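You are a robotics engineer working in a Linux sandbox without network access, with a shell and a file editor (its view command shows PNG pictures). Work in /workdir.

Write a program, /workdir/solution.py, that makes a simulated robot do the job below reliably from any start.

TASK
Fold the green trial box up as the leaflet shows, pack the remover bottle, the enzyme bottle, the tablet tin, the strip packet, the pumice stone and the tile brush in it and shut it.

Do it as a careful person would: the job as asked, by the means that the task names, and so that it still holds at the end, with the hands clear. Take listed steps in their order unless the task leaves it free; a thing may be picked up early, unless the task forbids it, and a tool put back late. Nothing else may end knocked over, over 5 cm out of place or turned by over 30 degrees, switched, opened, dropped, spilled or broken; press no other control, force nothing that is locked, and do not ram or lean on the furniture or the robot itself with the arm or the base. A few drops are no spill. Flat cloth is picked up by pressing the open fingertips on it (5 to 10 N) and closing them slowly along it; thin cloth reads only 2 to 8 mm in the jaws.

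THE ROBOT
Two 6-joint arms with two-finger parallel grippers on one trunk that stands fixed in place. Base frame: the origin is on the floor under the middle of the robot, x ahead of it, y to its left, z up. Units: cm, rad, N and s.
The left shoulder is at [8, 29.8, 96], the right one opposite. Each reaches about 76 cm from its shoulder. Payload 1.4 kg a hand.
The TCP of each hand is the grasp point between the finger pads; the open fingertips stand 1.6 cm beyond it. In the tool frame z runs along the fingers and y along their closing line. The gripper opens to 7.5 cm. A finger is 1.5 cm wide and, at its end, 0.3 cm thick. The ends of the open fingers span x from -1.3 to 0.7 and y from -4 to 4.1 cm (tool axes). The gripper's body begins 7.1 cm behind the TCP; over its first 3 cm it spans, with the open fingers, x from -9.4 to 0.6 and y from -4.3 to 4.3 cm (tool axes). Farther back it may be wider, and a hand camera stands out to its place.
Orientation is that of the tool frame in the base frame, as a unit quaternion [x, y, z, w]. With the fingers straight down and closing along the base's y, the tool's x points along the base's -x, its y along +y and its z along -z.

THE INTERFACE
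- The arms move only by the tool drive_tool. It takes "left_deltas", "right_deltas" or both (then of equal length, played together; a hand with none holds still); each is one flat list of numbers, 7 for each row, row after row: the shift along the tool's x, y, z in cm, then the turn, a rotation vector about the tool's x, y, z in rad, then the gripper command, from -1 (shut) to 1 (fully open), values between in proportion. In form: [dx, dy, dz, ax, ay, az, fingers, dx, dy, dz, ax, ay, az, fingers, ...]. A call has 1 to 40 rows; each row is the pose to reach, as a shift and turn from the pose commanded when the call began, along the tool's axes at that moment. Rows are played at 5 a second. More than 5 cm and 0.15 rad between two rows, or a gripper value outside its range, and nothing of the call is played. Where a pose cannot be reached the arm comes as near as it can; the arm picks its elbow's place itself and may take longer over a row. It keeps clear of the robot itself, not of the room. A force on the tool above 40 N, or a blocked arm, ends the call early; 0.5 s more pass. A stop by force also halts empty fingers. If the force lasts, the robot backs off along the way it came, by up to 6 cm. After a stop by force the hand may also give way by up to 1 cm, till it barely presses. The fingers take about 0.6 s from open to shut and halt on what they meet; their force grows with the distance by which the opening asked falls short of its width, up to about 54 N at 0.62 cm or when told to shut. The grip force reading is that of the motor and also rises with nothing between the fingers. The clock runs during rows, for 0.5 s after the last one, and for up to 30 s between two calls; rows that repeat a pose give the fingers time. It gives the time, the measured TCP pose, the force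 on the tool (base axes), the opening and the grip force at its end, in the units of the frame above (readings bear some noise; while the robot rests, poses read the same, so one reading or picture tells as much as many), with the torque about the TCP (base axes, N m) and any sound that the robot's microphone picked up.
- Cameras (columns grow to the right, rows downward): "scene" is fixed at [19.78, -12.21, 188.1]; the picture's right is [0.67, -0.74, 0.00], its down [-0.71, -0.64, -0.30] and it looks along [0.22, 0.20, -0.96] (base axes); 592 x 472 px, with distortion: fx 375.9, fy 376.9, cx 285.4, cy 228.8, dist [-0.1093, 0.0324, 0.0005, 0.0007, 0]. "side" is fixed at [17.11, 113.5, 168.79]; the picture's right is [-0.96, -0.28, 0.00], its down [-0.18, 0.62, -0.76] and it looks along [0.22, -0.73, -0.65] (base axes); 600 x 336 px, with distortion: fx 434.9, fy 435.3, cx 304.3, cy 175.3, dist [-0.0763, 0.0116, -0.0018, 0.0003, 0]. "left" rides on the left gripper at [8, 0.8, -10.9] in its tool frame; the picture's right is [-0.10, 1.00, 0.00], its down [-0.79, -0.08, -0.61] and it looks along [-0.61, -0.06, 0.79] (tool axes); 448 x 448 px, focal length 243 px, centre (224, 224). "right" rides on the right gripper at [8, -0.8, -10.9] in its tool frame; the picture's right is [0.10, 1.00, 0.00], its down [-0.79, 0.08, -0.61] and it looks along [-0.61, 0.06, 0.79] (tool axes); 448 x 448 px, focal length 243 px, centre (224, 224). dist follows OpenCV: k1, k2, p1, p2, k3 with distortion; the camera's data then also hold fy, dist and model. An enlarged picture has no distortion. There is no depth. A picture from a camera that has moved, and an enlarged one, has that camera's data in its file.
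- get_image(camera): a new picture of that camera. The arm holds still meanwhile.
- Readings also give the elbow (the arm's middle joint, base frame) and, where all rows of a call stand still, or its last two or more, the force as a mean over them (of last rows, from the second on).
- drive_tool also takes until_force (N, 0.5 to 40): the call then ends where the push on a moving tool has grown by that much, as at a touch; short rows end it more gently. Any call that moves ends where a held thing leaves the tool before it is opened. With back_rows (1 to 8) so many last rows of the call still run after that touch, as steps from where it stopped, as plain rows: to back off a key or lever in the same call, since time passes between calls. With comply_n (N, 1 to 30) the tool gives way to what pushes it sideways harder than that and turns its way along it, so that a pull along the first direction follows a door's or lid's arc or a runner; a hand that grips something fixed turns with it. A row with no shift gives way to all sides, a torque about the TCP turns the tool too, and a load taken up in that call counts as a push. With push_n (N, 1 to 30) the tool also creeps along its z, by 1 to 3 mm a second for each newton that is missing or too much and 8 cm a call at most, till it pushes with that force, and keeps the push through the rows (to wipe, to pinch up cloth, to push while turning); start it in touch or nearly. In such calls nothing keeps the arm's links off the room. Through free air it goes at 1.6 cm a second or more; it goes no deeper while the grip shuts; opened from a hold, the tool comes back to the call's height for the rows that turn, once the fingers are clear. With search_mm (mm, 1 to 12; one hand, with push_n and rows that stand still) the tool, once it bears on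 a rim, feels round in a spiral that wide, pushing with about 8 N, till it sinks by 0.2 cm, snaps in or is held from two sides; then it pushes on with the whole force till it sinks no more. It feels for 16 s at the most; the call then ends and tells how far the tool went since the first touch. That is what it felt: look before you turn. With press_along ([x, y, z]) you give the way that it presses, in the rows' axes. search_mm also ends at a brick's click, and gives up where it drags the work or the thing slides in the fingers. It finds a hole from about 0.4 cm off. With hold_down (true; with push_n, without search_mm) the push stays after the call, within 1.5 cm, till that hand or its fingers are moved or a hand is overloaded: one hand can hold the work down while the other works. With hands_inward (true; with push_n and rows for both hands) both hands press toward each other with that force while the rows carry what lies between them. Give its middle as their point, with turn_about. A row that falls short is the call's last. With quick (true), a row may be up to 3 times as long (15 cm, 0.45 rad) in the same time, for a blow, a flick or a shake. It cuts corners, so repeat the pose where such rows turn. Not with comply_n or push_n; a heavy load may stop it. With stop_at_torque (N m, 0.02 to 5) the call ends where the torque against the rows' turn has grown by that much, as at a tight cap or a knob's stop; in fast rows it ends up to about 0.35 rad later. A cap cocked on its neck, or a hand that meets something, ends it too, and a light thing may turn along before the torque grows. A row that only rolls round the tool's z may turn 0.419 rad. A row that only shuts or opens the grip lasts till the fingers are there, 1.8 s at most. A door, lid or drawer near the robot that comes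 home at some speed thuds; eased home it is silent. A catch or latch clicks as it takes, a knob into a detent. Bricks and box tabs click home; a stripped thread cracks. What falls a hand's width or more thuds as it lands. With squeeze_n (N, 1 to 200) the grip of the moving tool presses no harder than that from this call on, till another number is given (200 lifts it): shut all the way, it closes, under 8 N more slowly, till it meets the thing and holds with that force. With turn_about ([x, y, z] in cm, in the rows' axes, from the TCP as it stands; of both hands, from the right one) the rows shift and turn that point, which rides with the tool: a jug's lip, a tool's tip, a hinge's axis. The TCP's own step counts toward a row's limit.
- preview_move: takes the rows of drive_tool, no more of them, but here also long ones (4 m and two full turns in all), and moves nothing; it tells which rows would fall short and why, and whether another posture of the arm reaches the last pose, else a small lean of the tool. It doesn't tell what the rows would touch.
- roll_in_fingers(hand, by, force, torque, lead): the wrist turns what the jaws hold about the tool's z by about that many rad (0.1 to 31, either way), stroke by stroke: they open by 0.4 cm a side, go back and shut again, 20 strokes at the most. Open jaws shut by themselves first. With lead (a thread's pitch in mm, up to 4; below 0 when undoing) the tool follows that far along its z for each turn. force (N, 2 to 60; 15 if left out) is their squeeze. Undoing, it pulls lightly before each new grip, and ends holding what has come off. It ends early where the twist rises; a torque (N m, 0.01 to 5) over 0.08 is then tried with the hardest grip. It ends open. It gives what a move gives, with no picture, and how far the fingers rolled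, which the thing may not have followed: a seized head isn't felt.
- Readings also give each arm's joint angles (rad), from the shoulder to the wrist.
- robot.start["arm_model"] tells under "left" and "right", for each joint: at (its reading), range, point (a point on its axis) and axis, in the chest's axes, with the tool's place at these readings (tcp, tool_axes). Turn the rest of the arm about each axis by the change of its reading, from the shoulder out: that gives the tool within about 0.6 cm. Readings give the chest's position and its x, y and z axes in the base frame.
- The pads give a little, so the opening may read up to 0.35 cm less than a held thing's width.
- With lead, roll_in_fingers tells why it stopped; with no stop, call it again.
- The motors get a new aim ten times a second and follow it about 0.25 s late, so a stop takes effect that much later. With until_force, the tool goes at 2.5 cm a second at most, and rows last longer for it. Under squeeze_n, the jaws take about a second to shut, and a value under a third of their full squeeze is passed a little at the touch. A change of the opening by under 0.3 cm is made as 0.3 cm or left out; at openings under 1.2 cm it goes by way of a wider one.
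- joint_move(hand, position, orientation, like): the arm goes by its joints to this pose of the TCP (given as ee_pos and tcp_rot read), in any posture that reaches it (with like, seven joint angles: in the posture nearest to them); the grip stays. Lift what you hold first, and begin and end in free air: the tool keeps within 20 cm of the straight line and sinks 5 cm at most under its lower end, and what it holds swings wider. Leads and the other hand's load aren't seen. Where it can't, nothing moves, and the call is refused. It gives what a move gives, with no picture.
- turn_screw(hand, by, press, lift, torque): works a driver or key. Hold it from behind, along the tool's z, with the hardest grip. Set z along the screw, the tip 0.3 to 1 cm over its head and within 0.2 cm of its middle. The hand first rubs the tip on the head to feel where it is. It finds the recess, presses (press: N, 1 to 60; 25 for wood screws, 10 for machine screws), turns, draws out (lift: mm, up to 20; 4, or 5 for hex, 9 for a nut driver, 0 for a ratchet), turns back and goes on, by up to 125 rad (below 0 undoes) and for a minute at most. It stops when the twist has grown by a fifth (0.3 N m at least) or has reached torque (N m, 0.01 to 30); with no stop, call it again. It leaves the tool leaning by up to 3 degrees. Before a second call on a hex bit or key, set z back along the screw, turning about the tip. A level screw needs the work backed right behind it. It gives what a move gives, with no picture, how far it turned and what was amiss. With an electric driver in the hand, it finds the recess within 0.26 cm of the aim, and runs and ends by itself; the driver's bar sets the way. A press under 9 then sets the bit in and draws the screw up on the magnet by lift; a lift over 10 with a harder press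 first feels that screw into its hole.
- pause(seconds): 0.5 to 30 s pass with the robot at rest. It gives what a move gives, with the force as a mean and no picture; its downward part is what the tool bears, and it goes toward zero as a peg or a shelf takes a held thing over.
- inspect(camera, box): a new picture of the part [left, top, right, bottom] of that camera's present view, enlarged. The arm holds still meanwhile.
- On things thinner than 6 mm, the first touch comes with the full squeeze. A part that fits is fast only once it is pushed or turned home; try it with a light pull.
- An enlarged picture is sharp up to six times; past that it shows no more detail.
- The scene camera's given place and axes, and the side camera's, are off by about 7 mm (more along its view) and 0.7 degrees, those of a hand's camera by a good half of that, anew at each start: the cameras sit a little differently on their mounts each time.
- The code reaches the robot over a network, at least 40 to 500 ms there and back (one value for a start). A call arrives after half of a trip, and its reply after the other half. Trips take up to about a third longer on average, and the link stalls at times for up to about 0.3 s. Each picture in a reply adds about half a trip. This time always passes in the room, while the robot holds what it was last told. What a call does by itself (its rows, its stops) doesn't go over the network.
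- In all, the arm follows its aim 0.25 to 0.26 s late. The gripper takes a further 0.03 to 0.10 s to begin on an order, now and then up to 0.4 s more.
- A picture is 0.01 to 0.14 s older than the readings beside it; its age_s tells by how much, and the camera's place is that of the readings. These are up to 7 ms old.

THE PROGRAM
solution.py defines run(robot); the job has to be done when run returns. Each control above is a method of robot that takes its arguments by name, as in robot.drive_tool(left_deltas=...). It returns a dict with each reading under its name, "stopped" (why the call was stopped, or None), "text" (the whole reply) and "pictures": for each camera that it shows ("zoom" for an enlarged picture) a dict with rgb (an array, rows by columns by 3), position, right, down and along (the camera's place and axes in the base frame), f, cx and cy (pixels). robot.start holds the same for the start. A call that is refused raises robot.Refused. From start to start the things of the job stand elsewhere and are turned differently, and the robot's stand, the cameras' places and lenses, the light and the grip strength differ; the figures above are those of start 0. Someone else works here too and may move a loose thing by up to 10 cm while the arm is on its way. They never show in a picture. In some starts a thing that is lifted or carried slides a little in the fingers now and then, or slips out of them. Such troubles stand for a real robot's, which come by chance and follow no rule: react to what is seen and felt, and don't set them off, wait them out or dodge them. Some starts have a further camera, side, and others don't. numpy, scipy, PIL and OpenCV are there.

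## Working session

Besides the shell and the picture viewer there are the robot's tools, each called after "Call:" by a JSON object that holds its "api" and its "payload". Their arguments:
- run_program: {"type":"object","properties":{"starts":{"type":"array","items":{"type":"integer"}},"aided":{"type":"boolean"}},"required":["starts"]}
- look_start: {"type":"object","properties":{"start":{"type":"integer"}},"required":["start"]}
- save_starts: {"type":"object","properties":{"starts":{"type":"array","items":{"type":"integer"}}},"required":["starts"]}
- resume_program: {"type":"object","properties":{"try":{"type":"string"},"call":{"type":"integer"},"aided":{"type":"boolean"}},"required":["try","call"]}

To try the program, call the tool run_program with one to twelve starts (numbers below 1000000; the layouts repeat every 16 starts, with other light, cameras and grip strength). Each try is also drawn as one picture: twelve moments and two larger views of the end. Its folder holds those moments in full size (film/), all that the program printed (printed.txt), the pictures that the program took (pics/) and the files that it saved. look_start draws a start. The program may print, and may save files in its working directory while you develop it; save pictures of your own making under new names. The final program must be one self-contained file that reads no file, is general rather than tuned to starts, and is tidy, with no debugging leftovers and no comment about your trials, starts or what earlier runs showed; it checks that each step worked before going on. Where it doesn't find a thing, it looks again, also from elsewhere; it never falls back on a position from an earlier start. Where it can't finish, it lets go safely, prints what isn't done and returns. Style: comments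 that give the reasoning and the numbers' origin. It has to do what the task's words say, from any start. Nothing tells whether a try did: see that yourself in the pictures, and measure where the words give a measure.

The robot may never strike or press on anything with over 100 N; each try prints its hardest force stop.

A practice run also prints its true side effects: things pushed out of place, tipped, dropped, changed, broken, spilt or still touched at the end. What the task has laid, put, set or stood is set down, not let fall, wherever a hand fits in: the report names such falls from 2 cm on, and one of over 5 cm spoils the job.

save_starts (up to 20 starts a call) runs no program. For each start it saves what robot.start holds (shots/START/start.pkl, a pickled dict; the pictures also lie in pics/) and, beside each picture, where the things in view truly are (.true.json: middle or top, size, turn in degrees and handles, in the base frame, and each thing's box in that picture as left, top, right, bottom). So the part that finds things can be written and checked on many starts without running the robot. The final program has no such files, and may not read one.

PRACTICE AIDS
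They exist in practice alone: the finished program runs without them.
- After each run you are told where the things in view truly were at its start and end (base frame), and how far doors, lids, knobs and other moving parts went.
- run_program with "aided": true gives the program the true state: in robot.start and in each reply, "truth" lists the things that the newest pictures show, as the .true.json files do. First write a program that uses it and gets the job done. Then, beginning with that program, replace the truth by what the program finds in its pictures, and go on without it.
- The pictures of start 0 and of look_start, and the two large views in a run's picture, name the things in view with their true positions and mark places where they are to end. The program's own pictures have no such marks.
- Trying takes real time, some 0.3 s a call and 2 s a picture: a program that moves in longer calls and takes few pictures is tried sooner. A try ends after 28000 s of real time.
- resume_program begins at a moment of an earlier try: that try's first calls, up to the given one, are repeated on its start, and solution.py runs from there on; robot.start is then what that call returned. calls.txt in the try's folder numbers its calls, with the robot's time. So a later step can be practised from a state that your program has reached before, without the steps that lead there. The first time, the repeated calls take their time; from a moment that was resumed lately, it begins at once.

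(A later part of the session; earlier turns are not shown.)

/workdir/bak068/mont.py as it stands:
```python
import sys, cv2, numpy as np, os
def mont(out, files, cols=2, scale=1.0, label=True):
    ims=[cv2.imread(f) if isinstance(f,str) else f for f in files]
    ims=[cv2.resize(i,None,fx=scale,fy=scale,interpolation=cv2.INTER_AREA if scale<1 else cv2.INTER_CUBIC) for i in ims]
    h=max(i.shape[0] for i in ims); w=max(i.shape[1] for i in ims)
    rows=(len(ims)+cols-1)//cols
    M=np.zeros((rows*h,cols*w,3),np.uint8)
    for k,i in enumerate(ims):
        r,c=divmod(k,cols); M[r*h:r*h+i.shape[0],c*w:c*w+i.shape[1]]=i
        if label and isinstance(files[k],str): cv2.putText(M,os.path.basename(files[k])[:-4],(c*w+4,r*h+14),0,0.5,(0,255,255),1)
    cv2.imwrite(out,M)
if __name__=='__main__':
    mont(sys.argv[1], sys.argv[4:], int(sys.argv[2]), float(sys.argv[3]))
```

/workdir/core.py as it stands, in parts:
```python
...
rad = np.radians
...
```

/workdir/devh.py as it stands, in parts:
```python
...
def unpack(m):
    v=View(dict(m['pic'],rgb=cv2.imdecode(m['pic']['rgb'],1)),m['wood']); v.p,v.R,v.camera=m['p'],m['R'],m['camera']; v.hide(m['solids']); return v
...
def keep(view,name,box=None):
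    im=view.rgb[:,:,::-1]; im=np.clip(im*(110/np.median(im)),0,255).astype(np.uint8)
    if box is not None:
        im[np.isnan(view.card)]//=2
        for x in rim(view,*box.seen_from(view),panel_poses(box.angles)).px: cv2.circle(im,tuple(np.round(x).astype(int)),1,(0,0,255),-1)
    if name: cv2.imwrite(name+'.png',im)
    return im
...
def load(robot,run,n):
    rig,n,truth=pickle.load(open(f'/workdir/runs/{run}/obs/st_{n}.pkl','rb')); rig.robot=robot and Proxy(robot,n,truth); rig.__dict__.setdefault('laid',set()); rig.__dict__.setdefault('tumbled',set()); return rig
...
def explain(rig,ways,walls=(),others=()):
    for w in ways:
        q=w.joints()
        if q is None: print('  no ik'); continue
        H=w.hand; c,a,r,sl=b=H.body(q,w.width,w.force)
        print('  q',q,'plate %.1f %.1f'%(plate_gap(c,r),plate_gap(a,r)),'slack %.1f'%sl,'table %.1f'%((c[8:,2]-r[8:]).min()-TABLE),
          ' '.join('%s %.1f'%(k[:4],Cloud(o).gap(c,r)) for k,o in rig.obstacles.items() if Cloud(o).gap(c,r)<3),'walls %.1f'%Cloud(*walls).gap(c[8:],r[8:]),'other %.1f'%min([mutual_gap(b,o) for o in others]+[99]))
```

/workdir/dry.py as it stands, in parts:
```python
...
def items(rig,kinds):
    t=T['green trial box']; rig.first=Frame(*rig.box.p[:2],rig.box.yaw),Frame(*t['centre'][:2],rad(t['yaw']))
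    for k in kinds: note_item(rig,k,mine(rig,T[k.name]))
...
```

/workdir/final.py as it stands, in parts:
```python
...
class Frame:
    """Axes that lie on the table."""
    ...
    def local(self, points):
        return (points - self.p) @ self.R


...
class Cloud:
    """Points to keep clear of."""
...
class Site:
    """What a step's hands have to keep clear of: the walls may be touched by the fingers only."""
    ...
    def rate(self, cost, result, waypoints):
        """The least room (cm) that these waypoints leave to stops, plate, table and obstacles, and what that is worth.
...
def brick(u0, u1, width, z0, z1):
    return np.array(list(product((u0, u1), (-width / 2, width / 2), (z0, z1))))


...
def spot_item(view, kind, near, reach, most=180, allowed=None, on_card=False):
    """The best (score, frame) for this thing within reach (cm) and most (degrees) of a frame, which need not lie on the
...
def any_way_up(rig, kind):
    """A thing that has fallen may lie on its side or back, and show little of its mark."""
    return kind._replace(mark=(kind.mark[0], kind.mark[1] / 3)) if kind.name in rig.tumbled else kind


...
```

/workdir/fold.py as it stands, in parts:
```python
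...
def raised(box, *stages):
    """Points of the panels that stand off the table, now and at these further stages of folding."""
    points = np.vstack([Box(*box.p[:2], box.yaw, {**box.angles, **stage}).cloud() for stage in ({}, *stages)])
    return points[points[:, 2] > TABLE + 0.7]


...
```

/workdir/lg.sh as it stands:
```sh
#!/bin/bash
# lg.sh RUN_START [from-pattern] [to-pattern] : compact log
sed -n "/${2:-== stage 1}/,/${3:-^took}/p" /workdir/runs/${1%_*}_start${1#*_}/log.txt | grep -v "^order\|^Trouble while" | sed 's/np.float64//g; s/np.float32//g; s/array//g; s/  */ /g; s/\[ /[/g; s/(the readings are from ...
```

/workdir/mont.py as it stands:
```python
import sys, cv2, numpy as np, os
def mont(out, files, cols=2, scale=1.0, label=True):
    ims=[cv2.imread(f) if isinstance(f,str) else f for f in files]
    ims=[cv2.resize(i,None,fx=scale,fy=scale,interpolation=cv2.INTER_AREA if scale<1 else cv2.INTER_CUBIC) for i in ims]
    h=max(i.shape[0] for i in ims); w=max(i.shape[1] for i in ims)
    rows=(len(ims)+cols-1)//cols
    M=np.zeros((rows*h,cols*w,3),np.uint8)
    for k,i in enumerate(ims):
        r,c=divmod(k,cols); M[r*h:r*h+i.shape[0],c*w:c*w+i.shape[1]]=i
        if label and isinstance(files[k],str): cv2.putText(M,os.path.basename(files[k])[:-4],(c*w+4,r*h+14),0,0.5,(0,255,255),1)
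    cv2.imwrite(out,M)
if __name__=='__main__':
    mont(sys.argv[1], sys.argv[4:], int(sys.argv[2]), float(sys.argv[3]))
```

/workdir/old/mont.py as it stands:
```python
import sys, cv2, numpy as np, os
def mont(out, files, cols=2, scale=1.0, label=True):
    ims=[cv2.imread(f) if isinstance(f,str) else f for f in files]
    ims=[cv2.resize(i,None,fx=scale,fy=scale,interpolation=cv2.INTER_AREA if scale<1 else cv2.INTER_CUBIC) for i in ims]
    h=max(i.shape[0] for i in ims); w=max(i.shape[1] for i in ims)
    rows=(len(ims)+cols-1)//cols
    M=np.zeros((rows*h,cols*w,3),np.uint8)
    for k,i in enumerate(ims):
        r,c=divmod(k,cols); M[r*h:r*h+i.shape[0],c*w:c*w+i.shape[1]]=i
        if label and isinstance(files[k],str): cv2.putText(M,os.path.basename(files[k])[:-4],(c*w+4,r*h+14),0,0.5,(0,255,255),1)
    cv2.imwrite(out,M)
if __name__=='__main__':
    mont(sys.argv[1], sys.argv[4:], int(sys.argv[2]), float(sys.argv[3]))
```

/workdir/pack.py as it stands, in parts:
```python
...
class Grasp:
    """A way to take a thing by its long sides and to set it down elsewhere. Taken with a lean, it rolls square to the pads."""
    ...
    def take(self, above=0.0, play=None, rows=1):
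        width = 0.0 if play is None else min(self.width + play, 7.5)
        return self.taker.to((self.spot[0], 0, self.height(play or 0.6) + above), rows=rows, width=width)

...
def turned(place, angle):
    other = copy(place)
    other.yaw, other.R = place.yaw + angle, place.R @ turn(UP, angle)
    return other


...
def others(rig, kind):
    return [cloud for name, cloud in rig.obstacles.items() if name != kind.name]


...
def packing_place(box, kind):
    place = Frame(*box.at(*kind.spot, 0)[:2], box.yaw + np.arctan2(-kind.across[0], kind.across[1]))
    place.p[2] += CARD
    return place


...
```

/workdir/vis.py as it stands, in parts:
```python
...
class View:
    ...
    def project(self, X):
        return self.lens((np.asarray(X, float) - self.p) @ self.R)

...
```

```bash
cd /workdir && ls runs/069_start112 | head -20; ls runs/069_start112/film; grep -n "tin" runs/069_start112/log.txt | head -20; echo; grep -n "tin" runs/068_start0/log.txt | head -20; cat > /tmp/e112.py <<'E'
import sys; sys.path.insert(0,'/workdir')
import os; os.chdir('/tmp')
from devh import *
for run,n in (('069_start112',499),):
    rig=load(None,run,n)
    print(rig.edge, rig.box.p, {k:(v.p[:2],round(np.degrees(v.yaw))) for k,v in rig.items.items()})
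    L=rig.obstacles['leaflet']; print(L.min(0),L.max(0))
    foot=L[L[:,2]<76]; print(foot[::3][:, :2].round(0).tolist())
    kind=KINDS[2]; item=rig.items[kind.name]
    print('gap to leaflet',Cloud(L).gap(rig.obstacles[kind.name],0))
    for h in rig.hands.values(): print(h.name,h.points[0],h.error.round(3))
E
python /tmp/e112.py
```

```text
calls.txt
film
film.png
log.txt
obs
pics
printed.txt
solution.py
00_0s.png
01_31s.png
02_77s.png
03_126s.png
04_191s.png
05_304s.png
06_452s.png
07_660s.png
08_924s.png
09_1085s.png
10_1275s.png
11_1483s.png
20:  seen scene tablet tin 0.02 [71.78 42.4 ] 0
26:  seen scene tablet tin 0.95 [ 70.05 -14.4 ] 0
347:STEP pack the tablet tin @499 t1341 19:28
348:PLAN take the tablet tin -99 -99
349:Trouble while trying to pack the tablet tin: the hands find no room to take the tablet tin
350:TROUBLE the hands find no room to take the tablet tin
353:STEP pack the tablet tin @502 t1366 19:30
354:PLAN take the tablet tin -99 -99
355:Trouble while trying to pack the tablet tin: the hands find no room to take the tablet tin
356:TROUBLE the hands find no room to take the tablet tin
359:STEP pack the tablet tin @503 t1366 19:30
360:PLAN take the tablet tin -99 -99
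361:Trouble while trying to pack the tablet tin: the hands find no room to take the tablet tin
362:TROUBLE the hands find no room to take the tablet tin
365:STEP pack the tablet tin @504 t1366 19:31
366:PLAN take the tablet tin -99 -99
367:Trouble while trying to pack the tablet tin: the hands find no room to take the tablet tin
368:TROUBLE the hands find no room to take the tablet tin
371:Beginning the stage again: couldn't pack the tablet tin
372:TROUBLE again couldn't pack the tablet tin

14:  seen scene tablet tin 0.07 [71.49 42.33] 0
20:  seen scene tablet tin 0.93 [ 69.5 -14.7] 0
255:STEP pack the tablet tin @341 t944 17:48
256:PLAN take the tablet tin -5.1 0.0
258:  item tablet tin 0.94 [ 0.32 -0.06] 0
264:  item tablet tin 0.58 [ 0.77 -0.03] 0
326:  item tablet tin 0.64 [-0.76 -0.21] 0
24.5 [39.57 -1.36 74.  ] {'strip packet': (array([32.2 , 47.85]), -122), 'tile brush': (array([70.31, 42.8 ]), -12), 'tablet tin': (array([ 70.05, -14.4 ]), 0), 'pumice stone': (array([41.99, 51.22]), -68), 'remover bottle': (array([34.42, -4.74]), 99), 'enzyme bottle': (array([39.75, -4.2 ]), 100)}
[66.47 -8.09 74.  ] [ 85.92  36.95 100.29]
[[66.0, -7.0], [67.0, -4.0], [67.0, -1.0], [67.0, 2.0], [67.0, 5.0], [68.0, 8.0], [68.0, 11.0], [68.0, 14.0], [68.0, 17.0], [68.0, 20.0], [69.0, 23.0], [69.0, 26.0], [69.0, 29.0], [69.0, 32.0], [69.0, 35.0], [67.0, -7.0], [67.0, -4.0], [67.0, -1.0], [68.0, 2.0], [68.0, 5.0], [68.0, 8.0], [68.0, 11.0], [68.0, 14.0], [69.0, 17.0], [69.0, 20.0], [69.0, 23.0], [69.0, 26.0], [70.0, 29.0], [70.0, 32.0], [70.0, 35.0], [68.0, -7.0], [68.0, -4.0], [68.0, -1.0], [68.0, 2.0], [68.0, 5.0], [69.0, 8.0], [69.0, 11.0], [69.0, 14.0], [69.0, 17.0], [69.0, 20.0], [70.0, 23.0], [70.0, 26.0], [70.0, 29.0], [70.0, 32.0], [70.0, 35.0]]
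gap to leaflet 4.75638645326815
left [ 5.99 30.   91.92] [ 0.    0.03 -0.03 -0.03  0.01 -0.08 -0.   -0.01 -0.   -2.    0.11 -0.38 -0.29  0.42 -0.09 -0.   -0.   -0.  ]
right [  5.99 -30.    91.92] [ 0.01  0.03 -0.   -0.    0.05 -0.01  0.01 -0.02  0.   -0.4   0.95 -0.22 -0.09 -0.07  0.35 -0.   -0.   -0.  ]
```

```bash
cd /workdir && cat calib.py
```

```text
from rig import *

ERROR_PRIOR = np.r_[[0.04] * 6, 0.008, 0.02, 0.008, 1.5, 0.8, 0.8, [0.4] * 3, [0.006] * 3]
MOUNT_PRIOR = np.r_[[0.6] * 3, [0.009] * 3]
EYE, SIGHT = np.array([8, 0, -10.9]), unit([-0.27, 0, 0.96])
LEAFLET_WIDTH = 44
LID_STATES = [{"back": 90, "lid": 92}, {"back": 90, "lid": 48}, {"back": 65, "lid": 30}, {"back": 44, "lid": 17}]
PLAN = np.dstack(np.meshgrid(np.arange(0, 90, 0.5), np.arange(-60, 60, 0.5), [TABLE], indexing="ij"))


def locate(box, views, reach, turns):
    """Move the box to where its shape fits the green in one of these views best; returns how well (1 at best)."""
    score, shift, yaw = max((search(view, (view.card + 1) / 2, view.card * 0 + 1, box.plates(), box.p, box.R, reach, np.radians(turns), 0.5, 2) for view in views),
                            key=lambda found: found[0])
    box.place(*box.at(*shift)[:2], wrap(box.yaw + yaw))
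    return score


def refine(box, views, free, spans):
    """Fit the box's place and the free fold angles; the other folds may have crept by a few degrees."""
    names = [name for name in PANELS if name in free or box.angles.get(name)]

    def state(x):
        p, R, poses = np.r_[x[:2], TABLE], turn(UP, x[2]), panel_poses(dict(zip(names, np.degrees(x[3:]))))
        return [(view.R.T @ R, view.R.T @ (p - view.p), poses) for view in views]
    fit = align(views, state, np.r_[box.p[:2], box.yaw, [rad(box.angles.get(name, 0)) for name in names]],
                np.r_[1, 1, 0.05, [rad(6 if name in free else 2.5) for name in names]], spans)
    box.place(*fit.x[:3])
    box.angles.update({name: angle if name.endswith(" ear") else max(angle, 0) for name, angle in zip(names, np.degrees(fit.x[3:])) if name in free})
    return fit


def scan(box, views, name, reach):
    """Try a fold at all angles within reach. Each is scored by the green (cm2) that the box then covers and by the brown cut edge (cm) under the panel's rim."""
    number, expected = list(PANELS).index(name), box.angles.get(name, 0)
    angles = np.arange(-51 if name.endswith(" ear") else 0, 82 if name == "flap" else 97, 3.0)
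    angles = angles[np.abs(angles - expected) < reach]
    scores = -np.minimum(np.abs(angles - expected) / 20, 1.5)
    for view in views:
        card = cv2.resize(np.nan_to_num(view.card), None, fx=0.5, fy=0.5, interpolation=cv2.INTER_AREA)
        area = (2 * np.linalg.norm(box.cloud([name]).mean(0) - view.p) / view.f[0]) ** 2
        for k, angle in enumerate(angles):
            state = *box.seen_from(view), panel_poses({**box.angles, name: angle})
            line = rim(view, *state)
            line = part_of(line, (line.panel == number) & (folded(state[2], line.flat, line.panel)[:, 2] > 1.5))
            green = across(view.tint[..., 0], line, np.arange(-0.6, 0.9, 0.1))
            ridge = np.nan_to_num(np.minimum(green[:, :-8], green[:, 8:]) - green[:, 4:-4]).max(1, initial=0)
            scores[k] += area * (card * view.mask(faces(*state), 0.5)).sum() + np.clip(ridge / 0.2 - 0.3, 0, 1).sum()
    box.angles[name] = angles[scores.argmax()]
    return scores.max() - scores[np.abs(angles - box.angles[name]) > 20].max(initial=-np.inf)


def settle(box, views):
    """Fit the box's place, with a search if it isn't about where it was; returns how much of its outline then fits."""
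    place = *box.p[:2], box.yaw
    fit = refine(box, views, (), (2, 1.2))
    if fit.share < 0.55 or fit.count < 20:
        box.place(*place)
        locate(box, [view for view in views if view.camera not in HANDS], 12, range(-36, 37, 3))
        fit = refine(box, views, (), (2, 1.2))
    return fit.share * fit.count / (fit.count + 20)


def make_out(box, views, free):
    """Fit the box to these views. The first free fold may stand anyhow, and how surely it does is returned too; the others are near where they were."""
    states = [Box(*box.p[:2], box.yaw, {**box.angles, **state}) for state in ({}, *(LID_STATES if "lid" in free else ()))]
    best = max(states, key=lambda state: settle(state, views))
    box.place(*best.p[:2], best.yaw)
    box.angles = best.angles
    sure = {name: scan(box, views, name, 180 if name == free[0] else 25) for name in PANELS if name in free}
    return refine(box, views, free, (1.2, 0.7, 0.5)), sure[free[0]] if free else np.inf


def sees_box(hand, box):
    eye, axes = hand.camera(hand.links_now())
    C = (box.cloud() - eye) @ axes
    return np.mean((np.abs(C[:, 0]) < 0.9 * C[:, 2]) & (np.abs(C[:, 1] + 0.35 * C[:, 2]) < 0.55 * C[:, 2])) > 0.12


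def free_hands(rig):
    return [hand for hand in rig.hands.values() if not (rig.holder and rig.holder.hand is hand)]


def vantage(rig, hands, place, way, distance):
    """Bring a hand's camera to where it sees this place from that distance, looking as nearly as possible along way."""
    def options():
        for hand, azimuth, tilt, spin in product(hands, range(0, 360, 45), (5, 20, 35, 50), range(-135, 181, 45)):
            R = leaning(azimuth, tilt, spin)
            pose = To(hand, place, R, EYE + distance * SIGHT, 7.5 if hand.load is None else hand.opening, np.zeros(3), 1)
            yield 4 * np.linalg.norm(R @ SIGHT - unit(way)), pose, [pose]
    padded = [cloud + 1.5 * UP for cloud in (*rig.obstacles.values(), rig.box.cloud())]
    pose = Site(padded, other=rig.holder and rig.holder.hand.body_now()).choose(options()).result
    if pose:
        rig.go(pose)
        return rig.look(pose.hand.name)


def observe(rig, *free, way=None):
    """Find where the box is now and how far these folds stand, if so wished from a hand that looks along way; look again from elsewhere while that stays unclear."""
    box, angles = rig.box, dict(rig.box.angles)
    place, middle = (*box.p[:2], box.yaw), box.cloud(free[:1] or PANELS).mean(0)
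    views = [rig.zoom("scene", box.cloud(), 20)] + [rig.look(hand.name) for hand in free_hands(rig) if sees_box(hand, box)]
    views += filter(None, [way is not None and vantage(rig, free_hands(rig), middle, way, 28)])
    for effort in range(4):
        if effort == 1:
            views += [rig.zoom("side", box.cloud(), 20)] if "side" in rig.fixed else []
        elif effort == 2:
            views += filter(None, [vantage(rig, free_hands(rig), middle, -UP, 30)])
        elif effort == 3:
            for hand in free_hands(rig):
                rig.park(hand)
            views = [rig.zoom(camera, box.cloud(), 50) for camera in rig.fixed]
        box.place(*place)
        box.angles = dict(angles)
        fit, sure = make_out(box, views, free)
        log("  observe", effort, [view.camera for view in views], fit.count, np.array(fit.shares), fit.spread[:2], round(sure, 1), box.p[:2] - place[:2], round(np.degrees(box.yaw - place[2]), 1))
        if fit.share > 0.7 - 0.03 * effort and fit.count > 50 and fit.spread[:2].max() < 0.3 and (effort > 1 or sure > 2):
            peek("observed", views, free, place, angles)
            return apart(box, Frame(*place))
    peek("observed", views, free, place, angles)
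    box.place(*place)
    box.angles = angles
    raise Trouble("the box can't be made out")


def find_room(view, box):
    """The leaflet, as a cloud of points, and the table's near edge."""
    tint = sample(view.tint, view.project(PLAN))
    green, blue = tint[..., 0], tint[..., 1]
    blank = Cloud(box.cloud()).tree.query(PLAN, distance_upper_bound=2)[0] < 1
    wood = (np.abs(green) < 0.07) & (np.abs(blue + 0.04) < 0.15) | blank & (green > 0.2)
    paper = (blue > 0.15) & (green < 0.22)
    x, y = PLAN[..., 0], PLAN[..., 1]
    plan, feet = (1.0 * paper - wood).astype(np.float32), []
    for yaw in np.radians(range(-20, 21, 2)):
        u, v, _ = np.moveaxis((PLAN[:41, :121] - PLAN[20, 60]) @ turn(UP, yaw), -1, 0)
        strip = (u > 0) & (u < 4)
        sheet, before = strip & (np.abs(v) < LEAFLET_WIDTH / 2), (u > -3) & (u < 0) & (np.abs(v) < 26)
        flanks = strip & (np.abs(np.abs(v) - LEAFLET_WIDTH / 2 - 2.5) < 2)
        pattern = sheet / sheet.sum() - 0.6 * before / before.sum() - 0.4 * flanks / flanks.sum()
        score = cv2.filter2D(plan, -1, pattern.astype(np.float32)) * (x > box.p[0] + 12) * (x < 82) * (np.abs(y) < 30)
        feet.append((score.max(), x.flat[score.argmax()], y.flat[score.argmax()], yaw))
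    score, *foot = max(feet)
    foot = Frame(*foot)
    width, length = (a.ravel() for a in np.meshgrid(np.arange(-22, 23.0), np.arange(0, 32.0)))
    leaflet = np.column_stack([length * np.sin(rad(32)), width, length * np.cos(rad(32))]) @ foot.R.T + foot.p
    share = np.cumsum((wood | (green > 0.35)).mean(1))
    rows = np.arange(16, 72)
    return score, leaflet, x[rows[np.argmax(share[rows + 6] - 2 * share[rows] + share[rows - 6])], 0]


def card_cast(views):
    """The table's colour in a camera, which has a cast of its own, from that of the card."""
    return WOOD + np.median(np.concatenate([view.tint[view.card > 0.9] for view in views]), 0) - CARD_TINT


def find_blank(rig):
    """Find the flat blank, and correct the fixed cameras' places so that they agree on it."""
    box = Box(42, 0, 0)
    if locate(box, [rig.look(camera) for camera in rig.fixed], 24, range(-180, 180, 3)) < 0.5:
        raise Trouble("the blank isn't to be seen")
    views, poses = [rig.zoom(camera, box.cloud(), 15) for camera in rig.fixed], panel_poses({})
    for view in views:
        view.card[view.mask(faces(*box.seen_from(view), poses)) == 0] = np.nan
        if np.sum(view.card > 0.9) > 2000:
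            rig.wood[view.camera] = card_cast([view])
    views = [rig.zoom(camera, box.cloud(), 15) for camera in rig.fixed]

    def cameras(x):
        return [(view.p + error[:3], view.R @ rotmat(error[3:])) for view, error in zip(views, x[3:].reshape(-1, 6))]

    def state(x):
        return [(R.T @ turn(UP, x[2]), R.T @ (np.r_[x[:2], TABLE] - p), poses) for p, R in cameras(x)]
    fit = align(views, state, np.r_[box.p[:2], box.yaw, np.zeros(6 * len(views))], np.r_[3, 3, 0.1, np.tile(MOUNT_PRIOR, len(views))], (4, 4, 2.5, 1.5, 0.8, 0.5))
    log("blank", fit.x[:2], np.degrees(fit.x[2]).round(1), fit.count, np.array(fit.shares))
    if fit.share < 0.6:
        raise Trouble("the blank's outline can't be made out")
    for view, (p, R) in zip(views, cameras(fit.x)):
        rig.fixed[view.camera].p, rig.fixed[view.camera].R = p, R
    rig.box = Box(*fit.x[:3])


def survey_poses(rig, hand, count):
    """Postures from which the hand's camera sees the blank, as unlike each other as can be."""
    box, rng, options = rig.box, np.random.default_rng(1), []
    site = Site([*rig.obstacles.values(), box.cloud()], other=hand.other.body_now())
    for _ in range(3000):
        p = box.at(rng.uniform(-14, 14), rng.uniform(-15, 15) + 6 * hand.side, rng.uniform(9, 18))
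        spin = rng.uniform(0, 2 * np.pi)
        R = frame([rng.uniform(-0.4, 0.7), rng.uniform(-0.7, 0.7), -1], [np.cos(spin), np.sin(spin), 0])
        eye, sight = p + R @ EYE, R @ SIGHT
        if sight[2] < -0.5 and np.linalg.norm(eye + sight * (TABLE - eye[2]) / sight[2] - box.at(0, 5, 0)) < 16:
            pose = To(hand, p, R, np.zeros(3), 7.5, np.zeros(3), 1)
            if site.rate(0, pose, [pose]).margin > 3 and pose.joints()[2] > 0.7:
                options.append(pose.joints())
        if len(options) == 50:
            break
    poses = [min(options, key=lambda q: np.abs(q - [0.6, 0.4, 1.8, 0.8, 1.57, 0]).sum())]
    while len(poses) < count:
        poses.append(max(options, key=lambda q: min(np.linalg.norm((q - c) * [2, 2, 2, 1.5, 2, 0.7]) for c in poses)))
    return poses


def calibrate(hand, shots, box, spans):
    poses = panel_poses(box.angles)

    def state(x):
        hand.set_error(x)
        return [(R.T @ box.R, R.T @ (box.p - p), poses) for p, R in (hand.camera(view.q) for view in shots)]
    fit = align(shots, state, np.zeros(18), ERROR_PRIOR, spans, hand.error)
    hand.set_error(fit.x)
    return fit


def survey(rig, hand):
    """Fit the arm's errors to pictures of the blank that its camera takes from a dozen postures."""
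    for _ in range(3):
        hand.set_error(np.zeros(18))
        rig.wood.pop(hand.name, None)
        poses, shots = survey_poses(rig, hand, 12), []
        while poses:
            rig.travel(hand, poses.pop(int(np.argmin([np.abs(q - hand.goal).max() for q in poses]))), 7.5)
            shots.append(rig.look(hand.name))
            calibrate(hand, shots, rig.box, (4, 4, 3, 2, 1, 0.6) if len(shots) < 4 else (2.5, 1.2, 0.6))
        fit = calibrate(hand, shots, rig.box, (0.6, 0.4))
        rig.wood[hand.name] = card_cast(shots)
        log("CAL", hand.name, round(fit.share, 2), np.array(fit.shares), hand.error * np.r_[[1000] * 9, [1] * 6, [1000] * 3])
        rig.park(hand)
        if observe(rig) < 0.7 and fit.share > 0.8:
            return
    raise Trouble(f"the {hand.name} arm's camera doesn't agree with the blank")


def get_bearings(rig):
    rig.swing({hand: [np.r_[hand.goal[0], PARK[1:]], PARK] for hand in rig.hands.values()}, 7.5)
    find_blank(rig)
    rooms = [find_room(rig.look(camera), rig.box) for camera in rig.fixed]
    rig.obstacles["leaflet"] = max(rooms, key=lambda room: room[0])[1]
    rig.edge = rooms[list(rig.fixed).index("scene")][2] + 1
    log("room", [(round(room[0], 2), room[1][22, :2], room[2]) for room in rooms])
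```

```bash
cd /workdir && cat > /tmp/e112.py <<'E'
import sys; sys.path.insert(0,'/workdir')
import os; os.chdir('/tmp')
from devh import *
rig=load(None,'069_start112',499)
kind=KINDS[2]; item=rig.items[kind.name]; target=packing_place(rig.box,kind)
print(rig.right.limits)
# which grasps have IK at all
res=[]
for yaw,slant,flip,lean in product(np.radians(range(0,180,20)),(0,15,-15,30,42,55),(1,-1),(0,10,-10,20,-20,30,-30)):
    g=Grasp(rig.right,kind,turned(item,yaw),turned(target,0),slant,flip,lean,0)
    ws=[g.take(0,2.4),g.take(),g.take(6,2.4)]
    S=Site([c for c in others(rig,kind) if np.abs(rig.box.local(c.mean(0))[:2]).max()>9.2],[raised(rig.box)])
    c=S.rate(0,1,ws)
    if c.result: res.append((c.margin,round(np.degrees(yaw)),slant,flip,lean))
res.sort(reverse=True); print(res[:20])
for yaw,slant,flip,lean in [(20,42,1,0),(20,42,-1,0),(0,42,1,0),(0,42,-1,0),(160,42,1,0),(160,42,-1,0),(20,30,1,0),(20,30,-1,0)]:
    g=Grasp(rig.right,kind,turned(item,rad(yaw)),turned(target,0),slant,flip,lean,0)
    print(yaw,slant,flip,lean,g.taker.R[:,2]); explain(rig,[g.take(0,2.4),g.take(6,2.4),g.put(0,.6)],[raised(rig.box)])
E
python /tmp/e112.py; python mont.py /tmp/m.png 2 1 runs/069_start112/film/00_0s.png runs/069_start112/film/11_1483s.png
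```

```text
[[-2.58  3.02]
 [-1.54  2.06]
 [ 0.03  3.05]
 [-1.54  1.54]
 [ 0.03  3.11]
 [-2.06  2.06]]
[(np.float64(2.781901861873024), 60, 42, 1, 20), (np.float64(2.768696352641996), 140, 30, -1, 30), (np.float64(2.5344412195385333), 140, 42, -1, 30), (np.float64(2.533781020143448), 160, 42, -1, 30), (np.float64(2.5334368221516117), 60, 42, 1, 30), (np.float64(2.5331827480199935), 0, 42, 1, -30), (np.float64(2.5328272990286367), 80, 42, 1, 30), (np.float64(2.4609710154344606), 40, 42, 1, 20), (np.float64(2.4384525993193478), 80, 30, 1, 30), (np.float64(2.3108366598494854), 0, 42, 1, -20), (np.float64(2.2693738840513724), 40, 42, 1, 30), (np.float64(2.2424781636720086), 160, 42, -1, 20), (np.float64(1.964009503033807), 60, 30, 1, 30), (np.float64(1.7429292413362987), 120, 30, -1, 30), (np.float64(1.7142871021363077), 80, -15, -1, 30), (np.float64(1.578123669657392), 120, 42, -1, 30), (np.float64(1.3913319461987395), 140, 42, -1, 20), (np.float64(1.2220794254643579), 120, -15, 1, 30), (np.float64(0.8268567506250832), 0, 42, 1, -10), (np.float64(0.5518350633129241), 20, 42, 1, 20)]
20 42 1 0 [ 0.67  0.   -0.74]
  q [ 0.19  1.41  0.52  0.48  1.43 -0.09] plate 17.3 18.0 slack 0.5 table 2.9 leaf 2.0 tabl 0.3 walls 9.8 other 99.0
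  q [ 0.19  1.39  0.31  0.71  1.43 -0.09] plate 17.5 18.2 slack -0.4 table 8.9  walls inf other 99.0
  no ik
20 42 -1 0 [-0.67  0.   -0.74]
  no ik
  no ik
  q [ 0.36  0.88  1.5   0.59  0.8  -1.3 ] plate 22.7 23.5 slack 14.7 table 3.1 enzy -0.0 walls -1.8 other 99.0
0 42 1 0 [ 0.67  0.   -0.74]
  q [0.24 1.44 0.45 0.53 1.69 0.21] plate 16.6 17.3 slack 0.1 table 2.9 leaf 0.7 tabl 0.6 walls 4.8 other 99.0
  no ik
  no ik
0 42 -1 0 [-0.67  0.   -0.74]
  no ik
  no ik
  q [ 0.36  0.88  1.5   0.59  0.8  -1.3 ] plate 22.7 23.5 slack 14.7 table 3.1 enzy -0.0 walls -1.8 other 99.0
160 42 1 0 [ 0.67  0.   -0.74]
  no ik
  no ik
  no ik
160 42 -1 0 [-0.67  0.   -0.74]
  no ik
  no ik
  q [ 0.36  0.88  1.5   0.59  0.8  -1.3 ] plate 22.7 23.5 slack 14.7 table 3.1 enzy -0.0 walls -1.8 other 99.0
20 30 1 0 [ 0.5   0.   -0.87]
  no ik
  no ik
  q [0.62 1.16 0.89 1.34 1.98 2.1 ] plate 18.3 18.9 slack -1.4 table 6.1 enzy -0.0 walls -0.8 other 99.0
20 30 -1 0 [-0.5   0.   -0.87]
  no ik
  no ik
  q [ 0.44  0.88  1.43  0.67  1.02 -1.24] plate 22.2 23.0 slack 15.8 table 6.1 enzy -0.0 walls -0.6 other 99.0
```

View /tmp/m.png

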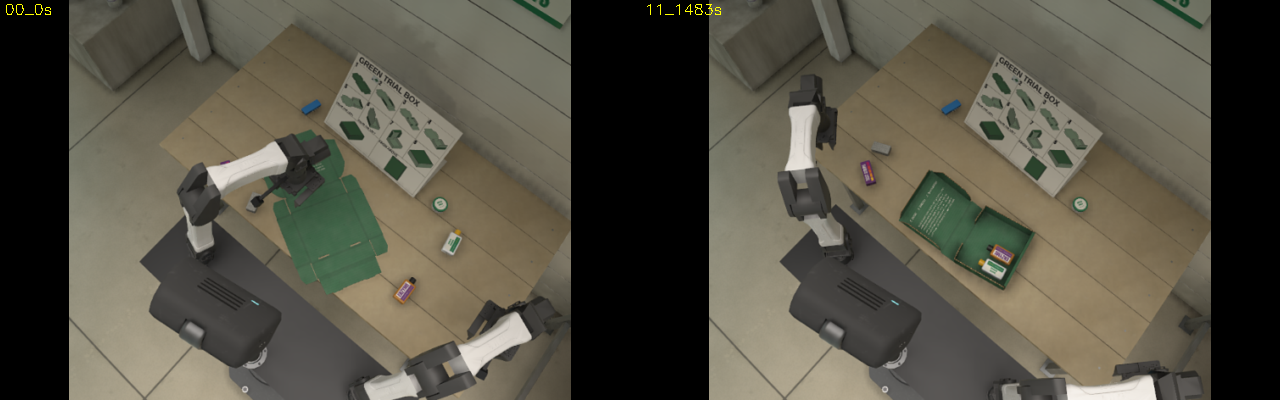

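```bash
cd /workdir && W=170 ./lg.sh 069_121 "pack the tile brush" | grep -v "observe\|est \[" | head -90; python mont.py /tmp/m.png 2 1 runs/069_start121/film/00_*.png runs/069_start121/film/11_*.png; grep -n "brush" runs/069_start121/log.txt | head -8
```

```text
STEP pack the tile brush @439 t1138 19:21
PLAN take the tile brush -0.1 1.5
grasp left [0. 0. -1.] [0. 0. 0.7]
 item tile brush 0.39 [-0.84 0.83] 2
 item tile brush 0.38 [-0.77 0.7 ] -174
 seen scene tile brush 0.3 [58.21 26.37] -130
 seen scene tile brush 0 [47. -30.] 0
 seen side tile brush 0.46 [58.1 25.81] -102
 seen side tile brush 0 [47. -30.] 0
 seen left tile brush 0 [39.74 -1.24] 8
 seen left tile brush 0 [36.59 20.21] 8
 seen left tile brush 0 [30. 45.] 0
 seen left tile brush 0 [30. 20.] 0
 seen right tile brush 0 [30. -20.] 0
 seen right tile brush 0 [30. -45.] 0
 seen left tile brush 0.18 [58.74 26.41] -117
 seen left tile brush 0.32 [58.78 26.22] -109
 seen right tile brush 0 [58. -20.] 0
 seen right tile brush 0 [58. -45.] 0
TROUBLE the tile brush isn't to be found
STEP pack the tile brush @472 t1243 19:24
 seen scene tile brush 0.3 [58.21 26.36] -130
 seen scene tile brush 0 [47. -30.] 0
 seen side tile brush 0.46 [58.14 25.88] -102
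 seen side tile brush 0 [47. -30.] 0
 seen left tile brush 0 [39.45 -0.89] 9
 seen left tile brush 0 [35.94 20.5 ] 9
 seen left tile brush 0 [30. 45.] 0
 seen left tile brush 0 [30. 20.] 0
 seen right tile brush 0 [30. -20.] 0
 seen right tile brush 0 [30. -45.] 0
 seen left tile brush 0.2 [58.77 26.42] -117
 seen left tile brush 0.32 [58.46 26.29] -119
 seen right tile brush 0 [58. -20.] 0
 seen right tile brush 0 [58. -45.] 0
TROUBLE the tile brush isn't to be found
STEP pack the tile brush @501 t1324 19:26
 seen scene tile brush 0.3 [58.21 26.36] -130
 seen scene tile brush 0 [47. -30.] 0
 seen side tile brush 0.48 [58.1 25.81] -102
 seen side tile brush 0 [47. -30.] 0
 seen left tile brush 0 [39.45 -0.89] 9
 seen left tile brush 0 [35.95 20.5 ] 9
 seen left tile brush 0 [30. 45.] 0
 seen left tile brush 0 [30. 20.] 0
 seen right tile brush 0 [30. -20.] 0
 seen right tile brush 0 [30. -45.] 0
 seen left tile brush 0.2 [58.71 26.35] -117
 seen left tile brush 0.32 [58.55 26.26] -109
 seen right tile brush 0 [58. -20.] 0
 seen right tile brush 0 [58. -45.] 0
PLAN take the tile brush -0.1 1.5
grasp left [0. 0. -1.] [0. 0. 0.7]
 item tile brush 0.35 [-0.63 0.58] -9
 item tile brush 0.34 [-0.66 0.49] -17
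 seen scene tile brush 0.3 [58.21 26.36] -130
 seen scene tile brush 0 [47. -30.] 0
 seen side tile brush 0.47 [58.12 25.84] -102
 seen side tile brush 0 [47. -30.] 0
 seen left tile brush 0 [39.45 -0.89] 9
 seen left tile brush 0 [35.95 20.5 ] 9
 seen left tile brush 0 [30. 45.] 0
 seen left tile brush 0 [30. 20.] 0
 seen right tile brush 0 [30. -20.] 0
 seen right tile brush 0 [30. -45.] 0
 seen left tile brush 0.19 [58.81 26.27] -117
 seen left tile brush 0.32 [58.75 26.19] -110
 seen right tile brush 0 [58. -20.] 0
 seen right tile brush 0 [58. -45.] 0
PLAN take the tile brush -0.1 1.5
grasp left [0. 0. -1.] [0. 0. 0.7]
 item tile brush 0.34 [-0.6 0.64] -9
 item tile brush 0.33 [-0.67 0.41] -17
 seen scene tile brush 0.3 [58.21 26.36] -130
 seen scene tile brush 0 [47. -30.] 0
 seen side tile brush 0.47 [58.1 25.83] -102
 seen side tile brush 0 [47. -30.] 0
 seen left tile brush 0 [39.45 -0.89] 9
 seen left tile brush 0 [35.95 20.5 ] 9
 seen left tile brush 0 [30. 45.] 0
 seen left tile brush 0 [30. 20.] 0
 seen right tile brush 0 [30. -20.] 0
 seen right tile brush 0 [30. -45.] 0
 seen left tile brush 0.19 [58.73 26.4 ] -117
 seen left tile brush 0.32 [58.85 26.24] -109
 seen right tile brush 0 [58. -20.] 0
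 seen right tile brush 0 [58. -45.] 0
PLAN take the tile brush -0.1 1.5
grasp left [0. 0. -1.] [0. 0. 0.7]
 item tile brush 0.35 [-0.62 0.58] -9
16:  seen scene tile brush 0.9 [60.72  0.09] -114
42:STEP put the tile brush aside @86 t203 18:33
43:aside tile brush [60.72  0.09] [58.2 27. ]
44:PLAN take the tile brush -12.1 -0.5
46:  item tile brush 0.77 [0.37 2.68] -7
47:PLAN slide the tile brush -2.0 1.4
48:PLAN take the tile brush -2.8 3.0
50:  item tile brush 0.83 [-0.39  1.86] 5
```

View /tmp/m.png

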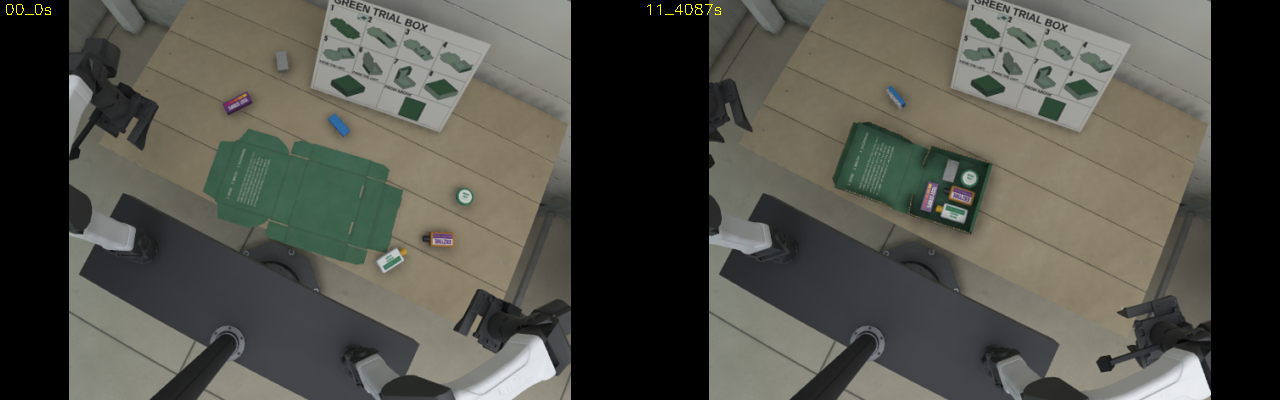

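```bash
cd /workdir && sed -n 42,75p runs/069_start121/log.txt | cut -c1-170; ls runs/069_start121/obs | grep item | head -30 | tr '\n' ' '; cat regitem.py; grep -n "def search" -A32 vis.py
```

```text
STEP put the tile brush aside @86 t203 18:33
aside tile brush [60.72  0.09] [58.2 27. ]
PLAN take the tile brush -12.1 -0.5
grasp left [ 0.26  0.33 -0.91] [-1.5   0.    1.03]
  item tile brush 0.77 [0.37 2.68] -7
PLAN slide the tile brush -2.0 1.4
PLAN take the tile brush -2.8 3.0
grasp left [ 0.    0.34 -0.94] [0.   0.   1.03]
  item tile brush 0.83 [-0.39  1.86] 5
  took 2.47 [-0.13  0.83  0.47] [-0.02 -1.41 -0.  ]
  set 2.36 [ 0.08 -0.2   0.22] [-0.13  0.05 -0.  ] [-1.53 -0.92  5.1 ]
  item tile brush 0.47 [0.52 1.4 ] 8
  item tile brush 0.47 [0.52 1.4 ] -172
  item tile brush 0.29 [0.35 1.03] -18
  item tile brush 0.28 [0.35 1.02] -163
  item tile brush 0.35 [0.12 1.02] -14
  item tile brush 0.35 [0.18 1.08] -176
  item tile brush 0.31 [0.34 1.1 ] 16
  item tile brush 0.31 [0.34 1.12] -164
  observe 0 ['scene', 'left'] 214 [0.68 0.95] [0.08 0.07] inf [ 0.23 -0.01] -1.2
  [108 t268] est [39.44 -6.87] 8.1 {} err None TRUE 
STEP put the tile brush aside @108 t268 18:37
  seen scene tile brush 0 [47. 30.] 0
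  seen scene tile brush 0 [ 47. -30.] 0
  seen side tile brush 0.49 [58.02 25.67] -106
  seen side tile brush 0 [ 47. -30.] 0
  seen right tile brush 0 [39.44 -6.87] 8
  seen left tile brush 0 [36.18 15.96] 8
  seen left tile brush 0 [30. 45.] 0
  seen left tile brush 0 [30. 20.] 0
  seen right tile brush 0 [ 30. -20.] 0
  seen right tile brush 0 [ 30. -45.] 0
  seen left tile brush 0.2 [58.75 26.41] -117
  seen left tile brush 0.33 [58.77 26.19] -110
065_item.pkl 073_item.pkl 077_item.pkl 085_item.pkl 088_item.pkl 092_item.pkl 100_item.pkl 1016_item.pkl 102_item.pkl 1046_item.pkl 104_item.pkl 106_item.pkl 1076_item.pkl 1106_item.pkl 1138_item.pkl 1168_item.pkl 1198_item.pkl 1228_item.pkl 1287_item.pkl 1317_item.pkl 1347_item.pkl 1377_item.pkl 1407_item.pkl 356_item.pkl 366_item.pkl 370_item.pkl 380_item.pkl 384_item.pkl 394_item.pkl 399_item.pkl """regitem.py : replay saved item looks"""
import sys,os,glob; os.chdir('/tmp'); sys.path.insert(0,'/workdir')
from devh import *
from multiprocessing import Pool
def one(f):
    d=pickle.load(open(f,'rb')); kind=[k for k in KINDS if k.name==d['kind']][0]; v=unpack(d['views'][0])
    it=Frame(); it.p,it.R=d['found']; it.yaw=np.arctan2(it.R[1,0],it.R[0,0]); inside=it.p[2]>TABLE+0.1
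    s,fd=spot_item(v,kind,it,2,20,None,inside)
    return f.split('/')[3]+':'+f.split('/')[-1][:3],kind.name,inside,s,np.linalg.norm(fd.p-it.p)
if __name__=='__main__':
    fs=sorted(glob.glob('/workdir/runs/06[78]_start*/obs/*_item.pkl'))
    with Pool(2) as p: R=p.map(one,fs,8)
    pickle.dump(R,open(sys.argv[1],'wb'))
    for k in KINDS:
        for inside in (False,True):
            s=np.array([r[3] for r in R if r[1]==k.name and r[2]==inside]); print(k.name,inside,len(s),np.sort(s)[:4],np.median(s).round(2))
240:def search(view, own, mark, solids, origin, axes, reach, yaws, cell, border, allowed=None):
241-    """Best (score, shift, yaw) for solids that stand on a plane: they should show their own colours, and a border round them not.
242-
243-    own and mark are maps of the picture (nan: hidden); the mean of mark over the solids has to reach 1.
244-    """
245-    half = int((1.2 * max(np.linalg.norm(points, axis=1).max() for points in solids) + border) / cell) + 1
246-    steps = np.arange(-half - int(reach / cell), half + int(reach / cell) + 1) * cell
247-    shifts = np.dstack(np.meshgrid(steps, steps, [0], indexing="ij"))
248-    plan = sample(np.dstack([own, mark, own * 0 + 1]).astype(np.float32), view.project(origin + shifts @ axes.T))
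249-    plan, shifts = np.nan_to_num(plan), shifts[half:-half, half:-half]
250-    allowed = 1 if allowed is None else allowed(origin + shifts @ axes.T)
251-    disc, best = cv2.getStructuringElement(cv2.MORPH_ELLIPSE, (2 * round(border / cell) + 1,) * 2), (0, np.zeros(3), 0)
252-    for yaw in yaws:
253-        body = cast([points @ turn(UP, yaw).T for points in solids], (view.p - origin) @ axes, half, cell)
254-        inner, outer = (cv2.filter2D(plan, -1, part / np.float32(part.sum()))[half:-half, half:-half] for part in (body, cv2.dilate(body, disc) - body))
255-        seen, seen_round = np.maximum(inner[..., 2], 0.6), np.maximum(outer[..., 2], 0.5)
256-        score = (inner[..., 0] / seen - 1 + (outer[..., 2] - outer[..., 0]) / seen_round) * np.minimum(inner[..., 1] / seen, 1) * allowed
257-        if score.max() > best[0]:
258-            shift = shifts[score > score.max() - 0.004].mean(0) if reach < 3 else shifts.reshape(-1, 3)[score.argmax()]
259-            best = score.max(), shift, yaw
260-    return best
```

```bash
cd /workdir && cat > /tmp/e121.py <<'E'
import sys,os,glob; os.chdir('/tmp'); sys.path.insert(0,'/workdir')
from devh import *
kind=KINDS[5]
alt=kind._replace(colours=kind.colours+' pale lilac',mark=('blue',0.17))
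alt2=alt._replace(solids=[brick(-3.5,3.5,2.3,0,2.8)])
ims=[]
for n in ('092','100','102','104','106','1016','1046'):
    d=pickle.load(open(f'/workdir/runs/069_start121/obs/{n}_item.pkl','rb')); v=unpack(d['views'][0])
    it=Frame(); it.p,it.R=d['found']; it.yaw=np.arctan2(it.R[1,0],it.R[0,0])
    out=[]
    for k in (kind,any_way_up(type('R',(),{'tumbled':{kind.name}}),kind),alt,alt2):
        s,f=spot_item(v,k,it,2,20,None,False); out.append((round(float(s),2),f.p[:2].round(1).tolist(),round(np.degrees(f.yaw))))
    print(n,d['kind'],out)
    c=v.project(it.p[None])[0].astype(int); im=keep(v,None); im=cv2.copyMakeBorder(im,80,80,80,80,0); ims.append(cv2.resize(im[c[1]:c[1]+160,c[0]:c[0]+160],None,fx=1.2,fy=1.2))
cv2.imwrite('/tmp/m.png',np.hstack(ims))
E
python /tmp/e121.py; grep -h -A12 "take the tile brush" runs/06[89]_start*/log.txt | grep "took\|grasp" | cut -c1-60 | paste - - | head -40
```

```text
092 tile brush [(0.83, [60.4, 0.5], -116), (0.83, [60.4, 0.5], -116), (0.89, [60.4, 0.4], -119), (0.84, [60.4, 0.6], -119)]
100 tile brush [(0.47, [59.2, 26.0], 76), (0.49, [59.1, 26.0], 76), (0.79, [58.5, 26.3], 68), (0.82, [58.6, 26.6], 66)]
102 tile brush [(0.3, [58.9, 26.2], 53), (0.39, [59.0, 26.2], 53), (0.84, [58.3, 26.4], 66), (0.81, [58.3, 26.3], 65)]
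104 tile brush [(0.36, [59.0, 26.4], 55), (0.43, [59.0, 26.5], 55), (0.79, [58.7, 26.7], 65), (0.85, [58.6, 26.5], 66)]
106 tile brush [(0.31, [59.0, 26.3], 80), (0.4, [59.1, 26.3], 80), (0.79, [58.6, 26.5], 68), (0.82, [58.6, 26.6], 67)]
1016 tile brush [(0.33, [58.7, 26.4], -116), (0.41, [58.7, 26.4], -116), (0.75, [58.3, 26.5], -116), (0.81, [58.4, 26.7], -115)]
1046 tile brush [(0.34, [58.7, 26.4], -112), (0.41, [58.8, 26.4], -116), (0.76, [58.4, 26.5], -116), (0.82, [58.5, 26.8], -115)]
grasp left [ 0.5   0.3  -0.81] [-1.5   0.    1.03]	grasp left [ 0.5   0.3  -0.81] [0.   0.   1.03]
  took 2.98 [ 0.44  0.8  -0.12] [ 0.43  0.79 -0.  ]	grasp left [ 0.    0.17 -0.98] [0.  0.  0.7]
  took 2.87 [-0.01  0.1  -0.16] [ 0.24  0.16 -0.  ]	grasp left [ 0.  0. -1.] [0.  0.  0.7]
  took 2.77 [-0.2   0.17 -0.02] [-0.24  0.27 -0.  ]	grasp left [ 0.  0. -1.] [0.  0.  0.7]
  took 2.74 [0.13 0.46 0.12] [ 0.35  0.35 -0.  ]	grasp left [ 0.  0. -1.] [0.  0.  0.7]
  took 2.75 [0.23 0.39 0.01] [ 0.23  0.36 -0.  ]	grasp left [-0.5   0.   -0.87] [0.  0.  0.7]
  took 2.74 [-0.51 -0.08  0.27] [-0.38  0.04 -0.  ]	grasp left [ 0.    0.17 -0.98] [0.  0.  0.7]
  took 2.91 [-0.09 -0.13 -0.18] [-0.13  0.06 -0.  ]	grasp left [-0.5   0.   -0.87] [0.  0.  0.7]
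  took 2.7 [-0.66 -0.11  0.28] [-0.26 -0.04 -0.  ]	grasp left [ 0.    0.34 -0.94] [0.   0.   1.03]
  took 2.99 [0.08 0.12 0.11] [ 0.17  0.12 -0.  ]	grasp left [ 0.    0.34 -0.94] [0.   0.   1.03]
  took 2.99 [-0.05  0.22  0.08] [ 0.13  0.32 -0.  ]	grasp left [ 0.  0. -1.] [0.  0.  0.7]
  took 2.76 [ 0.01 -0.09 -0.24] [-0.14  0.41 -0.  ]	grasp left [ 0.  0. -1.] [0.  0.  0.7]
  took 2.76 [ 0.01  0.01 -0.34] [ 0.13  0.07 -0.  ]	grasp left [ 0.  0. -1.] [0.  0.  0.7]
  took 2.74 [ 0.03 -0.25 -0.3 ] [ 0.16  0.14 -0.  ]	grasp left [ 0.  0. -1.] [0.  0.  0.7]
  took 2.74 [-0.03  0.08 -0.06] [ 0.02  0.02 -0.  ]	grasp left [ 0.  0. -1.] [0.  0.  0.7]
  took 2.75 [-0.1  -0.03 -0.24] [-0.13  0.19 -0.  ]	grasp left [ 0.    0.34 -0.94] [0.   0.   1.03]
  took 2.99 [0.13 0.02 0.04] [-0.18  0.13 -0.  ]	grasp left [ 0.  0. -1.] [0.  0.  0.7]
  took 2.76 [-0.26 -0.3  -0.66] [-0.32  0.04 -0.  ]	grasp left [ 0.  0. -1.] [0.  0.  0.7]
  took 2.73 [-0.08  0.55 -0.1 ] [-0.1   0.49 -0.  ]	grasp left [ 0.  0. -1.] [0.  0.  0.7]
  took 2.76 [-0.46  0.48  0.  ] [-0.36  0.32 -0.  ]	grasp left [ 0.  0. -1.] [0.  0.  0.7]
  took 2.75 [-0.25 -0.25 -0.12] [-0.2  -0.18 -0.  ]	grasp left [ 0.  0. -1.] [0.  0.  0.7]
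  took 2.76 [ 0.02 -0.04 -0.05] [-0.03 -0.18 -0.  ]	grasp left [-0.5   0.   -0.87] [0.  0.  0.7]
  took 2.75 [-0.21  0.14  0.14] [-0.24  0.07 -0.  ]	grasp left [ 0.26  0.   -0.97] [0.  0.  0.7]
  took 2.74 [0.17 0.15 0.12] [ 0.1   0.27 -0.  ]	grasp left [ 0.26  0.33 -0.91] [-1.5   0.    1.03]
grasp left [ 0.    0.34 -0.94] [0.   0.   1.03]	  took 2.47 [-0.13  0.83  0.47] [-0.02 -1.41 -0.  ]
grasp left [ 0.  0. -1.] [0.  0.  0.7]	grasp left [ 0.  0. -1.] [0.  0.  0.7]
grasp left [ 0.  0. -1.] [0.  0.  0.7]	grasp left [ 0.  0. -1.] [0.  0.  0.7]
grasp left [ 0.  0. -1.] [0.  0.  0.7]	grasp left [ 0.  0. -1.] [0.  0.  0.7]
grasp left [ 0.  0. -1.] [0.  0.  0.7]	grasp left [ 0.  0. -1.] [0.  0.  0.7]
grasp left [ 0.  0. -1.] [0.  0.  0.7]	grasp left [ 0.  0. -1.] [0.  0.  0.7]
grasp left [ 0.  0. -1.] [0.  0.  0.7]	grasp left [ 0.  0. -1.] [0.  0.  0.7]
grasp left [ 0.  0. -1.] [0.  0.  0.7]	grasp left [ 0.  0. -1.] [0.  0.  0.7]
grasp left [ 0.  0. -1.] [0.  0.  0.7]	grasp left [ 0.  0. -1.] [0.  0.  0.7]
grasp left [ 0.  0. -1.] [0.  0.  0.7]	grasp left [ 0.  0. -1.] [0.  0.  0.7]
grasp left [ 0.  0. -1.] [0.  0.  0.7]	grasp left [ 0.  0. -1.] [0.  0.  0.7]
grasp left [ 0.  0. -1.] [0.  0.  0.7]	grasp left [ 0.  0. -1.] [0.  0.  0.7]
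grasp left [ 0.  0. -1.] [0.  0.  0.7]	grasp left [ 0.  0. -1.] [0.  0.  0.7]
grasp left [ 0.  0. -1.] [0.  0.  0.7]	grasp left [ 0.  0. -1.] [0.  0.  0.7]
grasp left [ 0.  0. -1.] [0.  0.  0.7]	grasp left [ 0.  0. -1.] [0.  0.  0.7]
grasp left [ 0.  0. -1.] [0.  0.  0.7]	grasp left [ 0.  0. -1.] [0.  0.  0.7]
```

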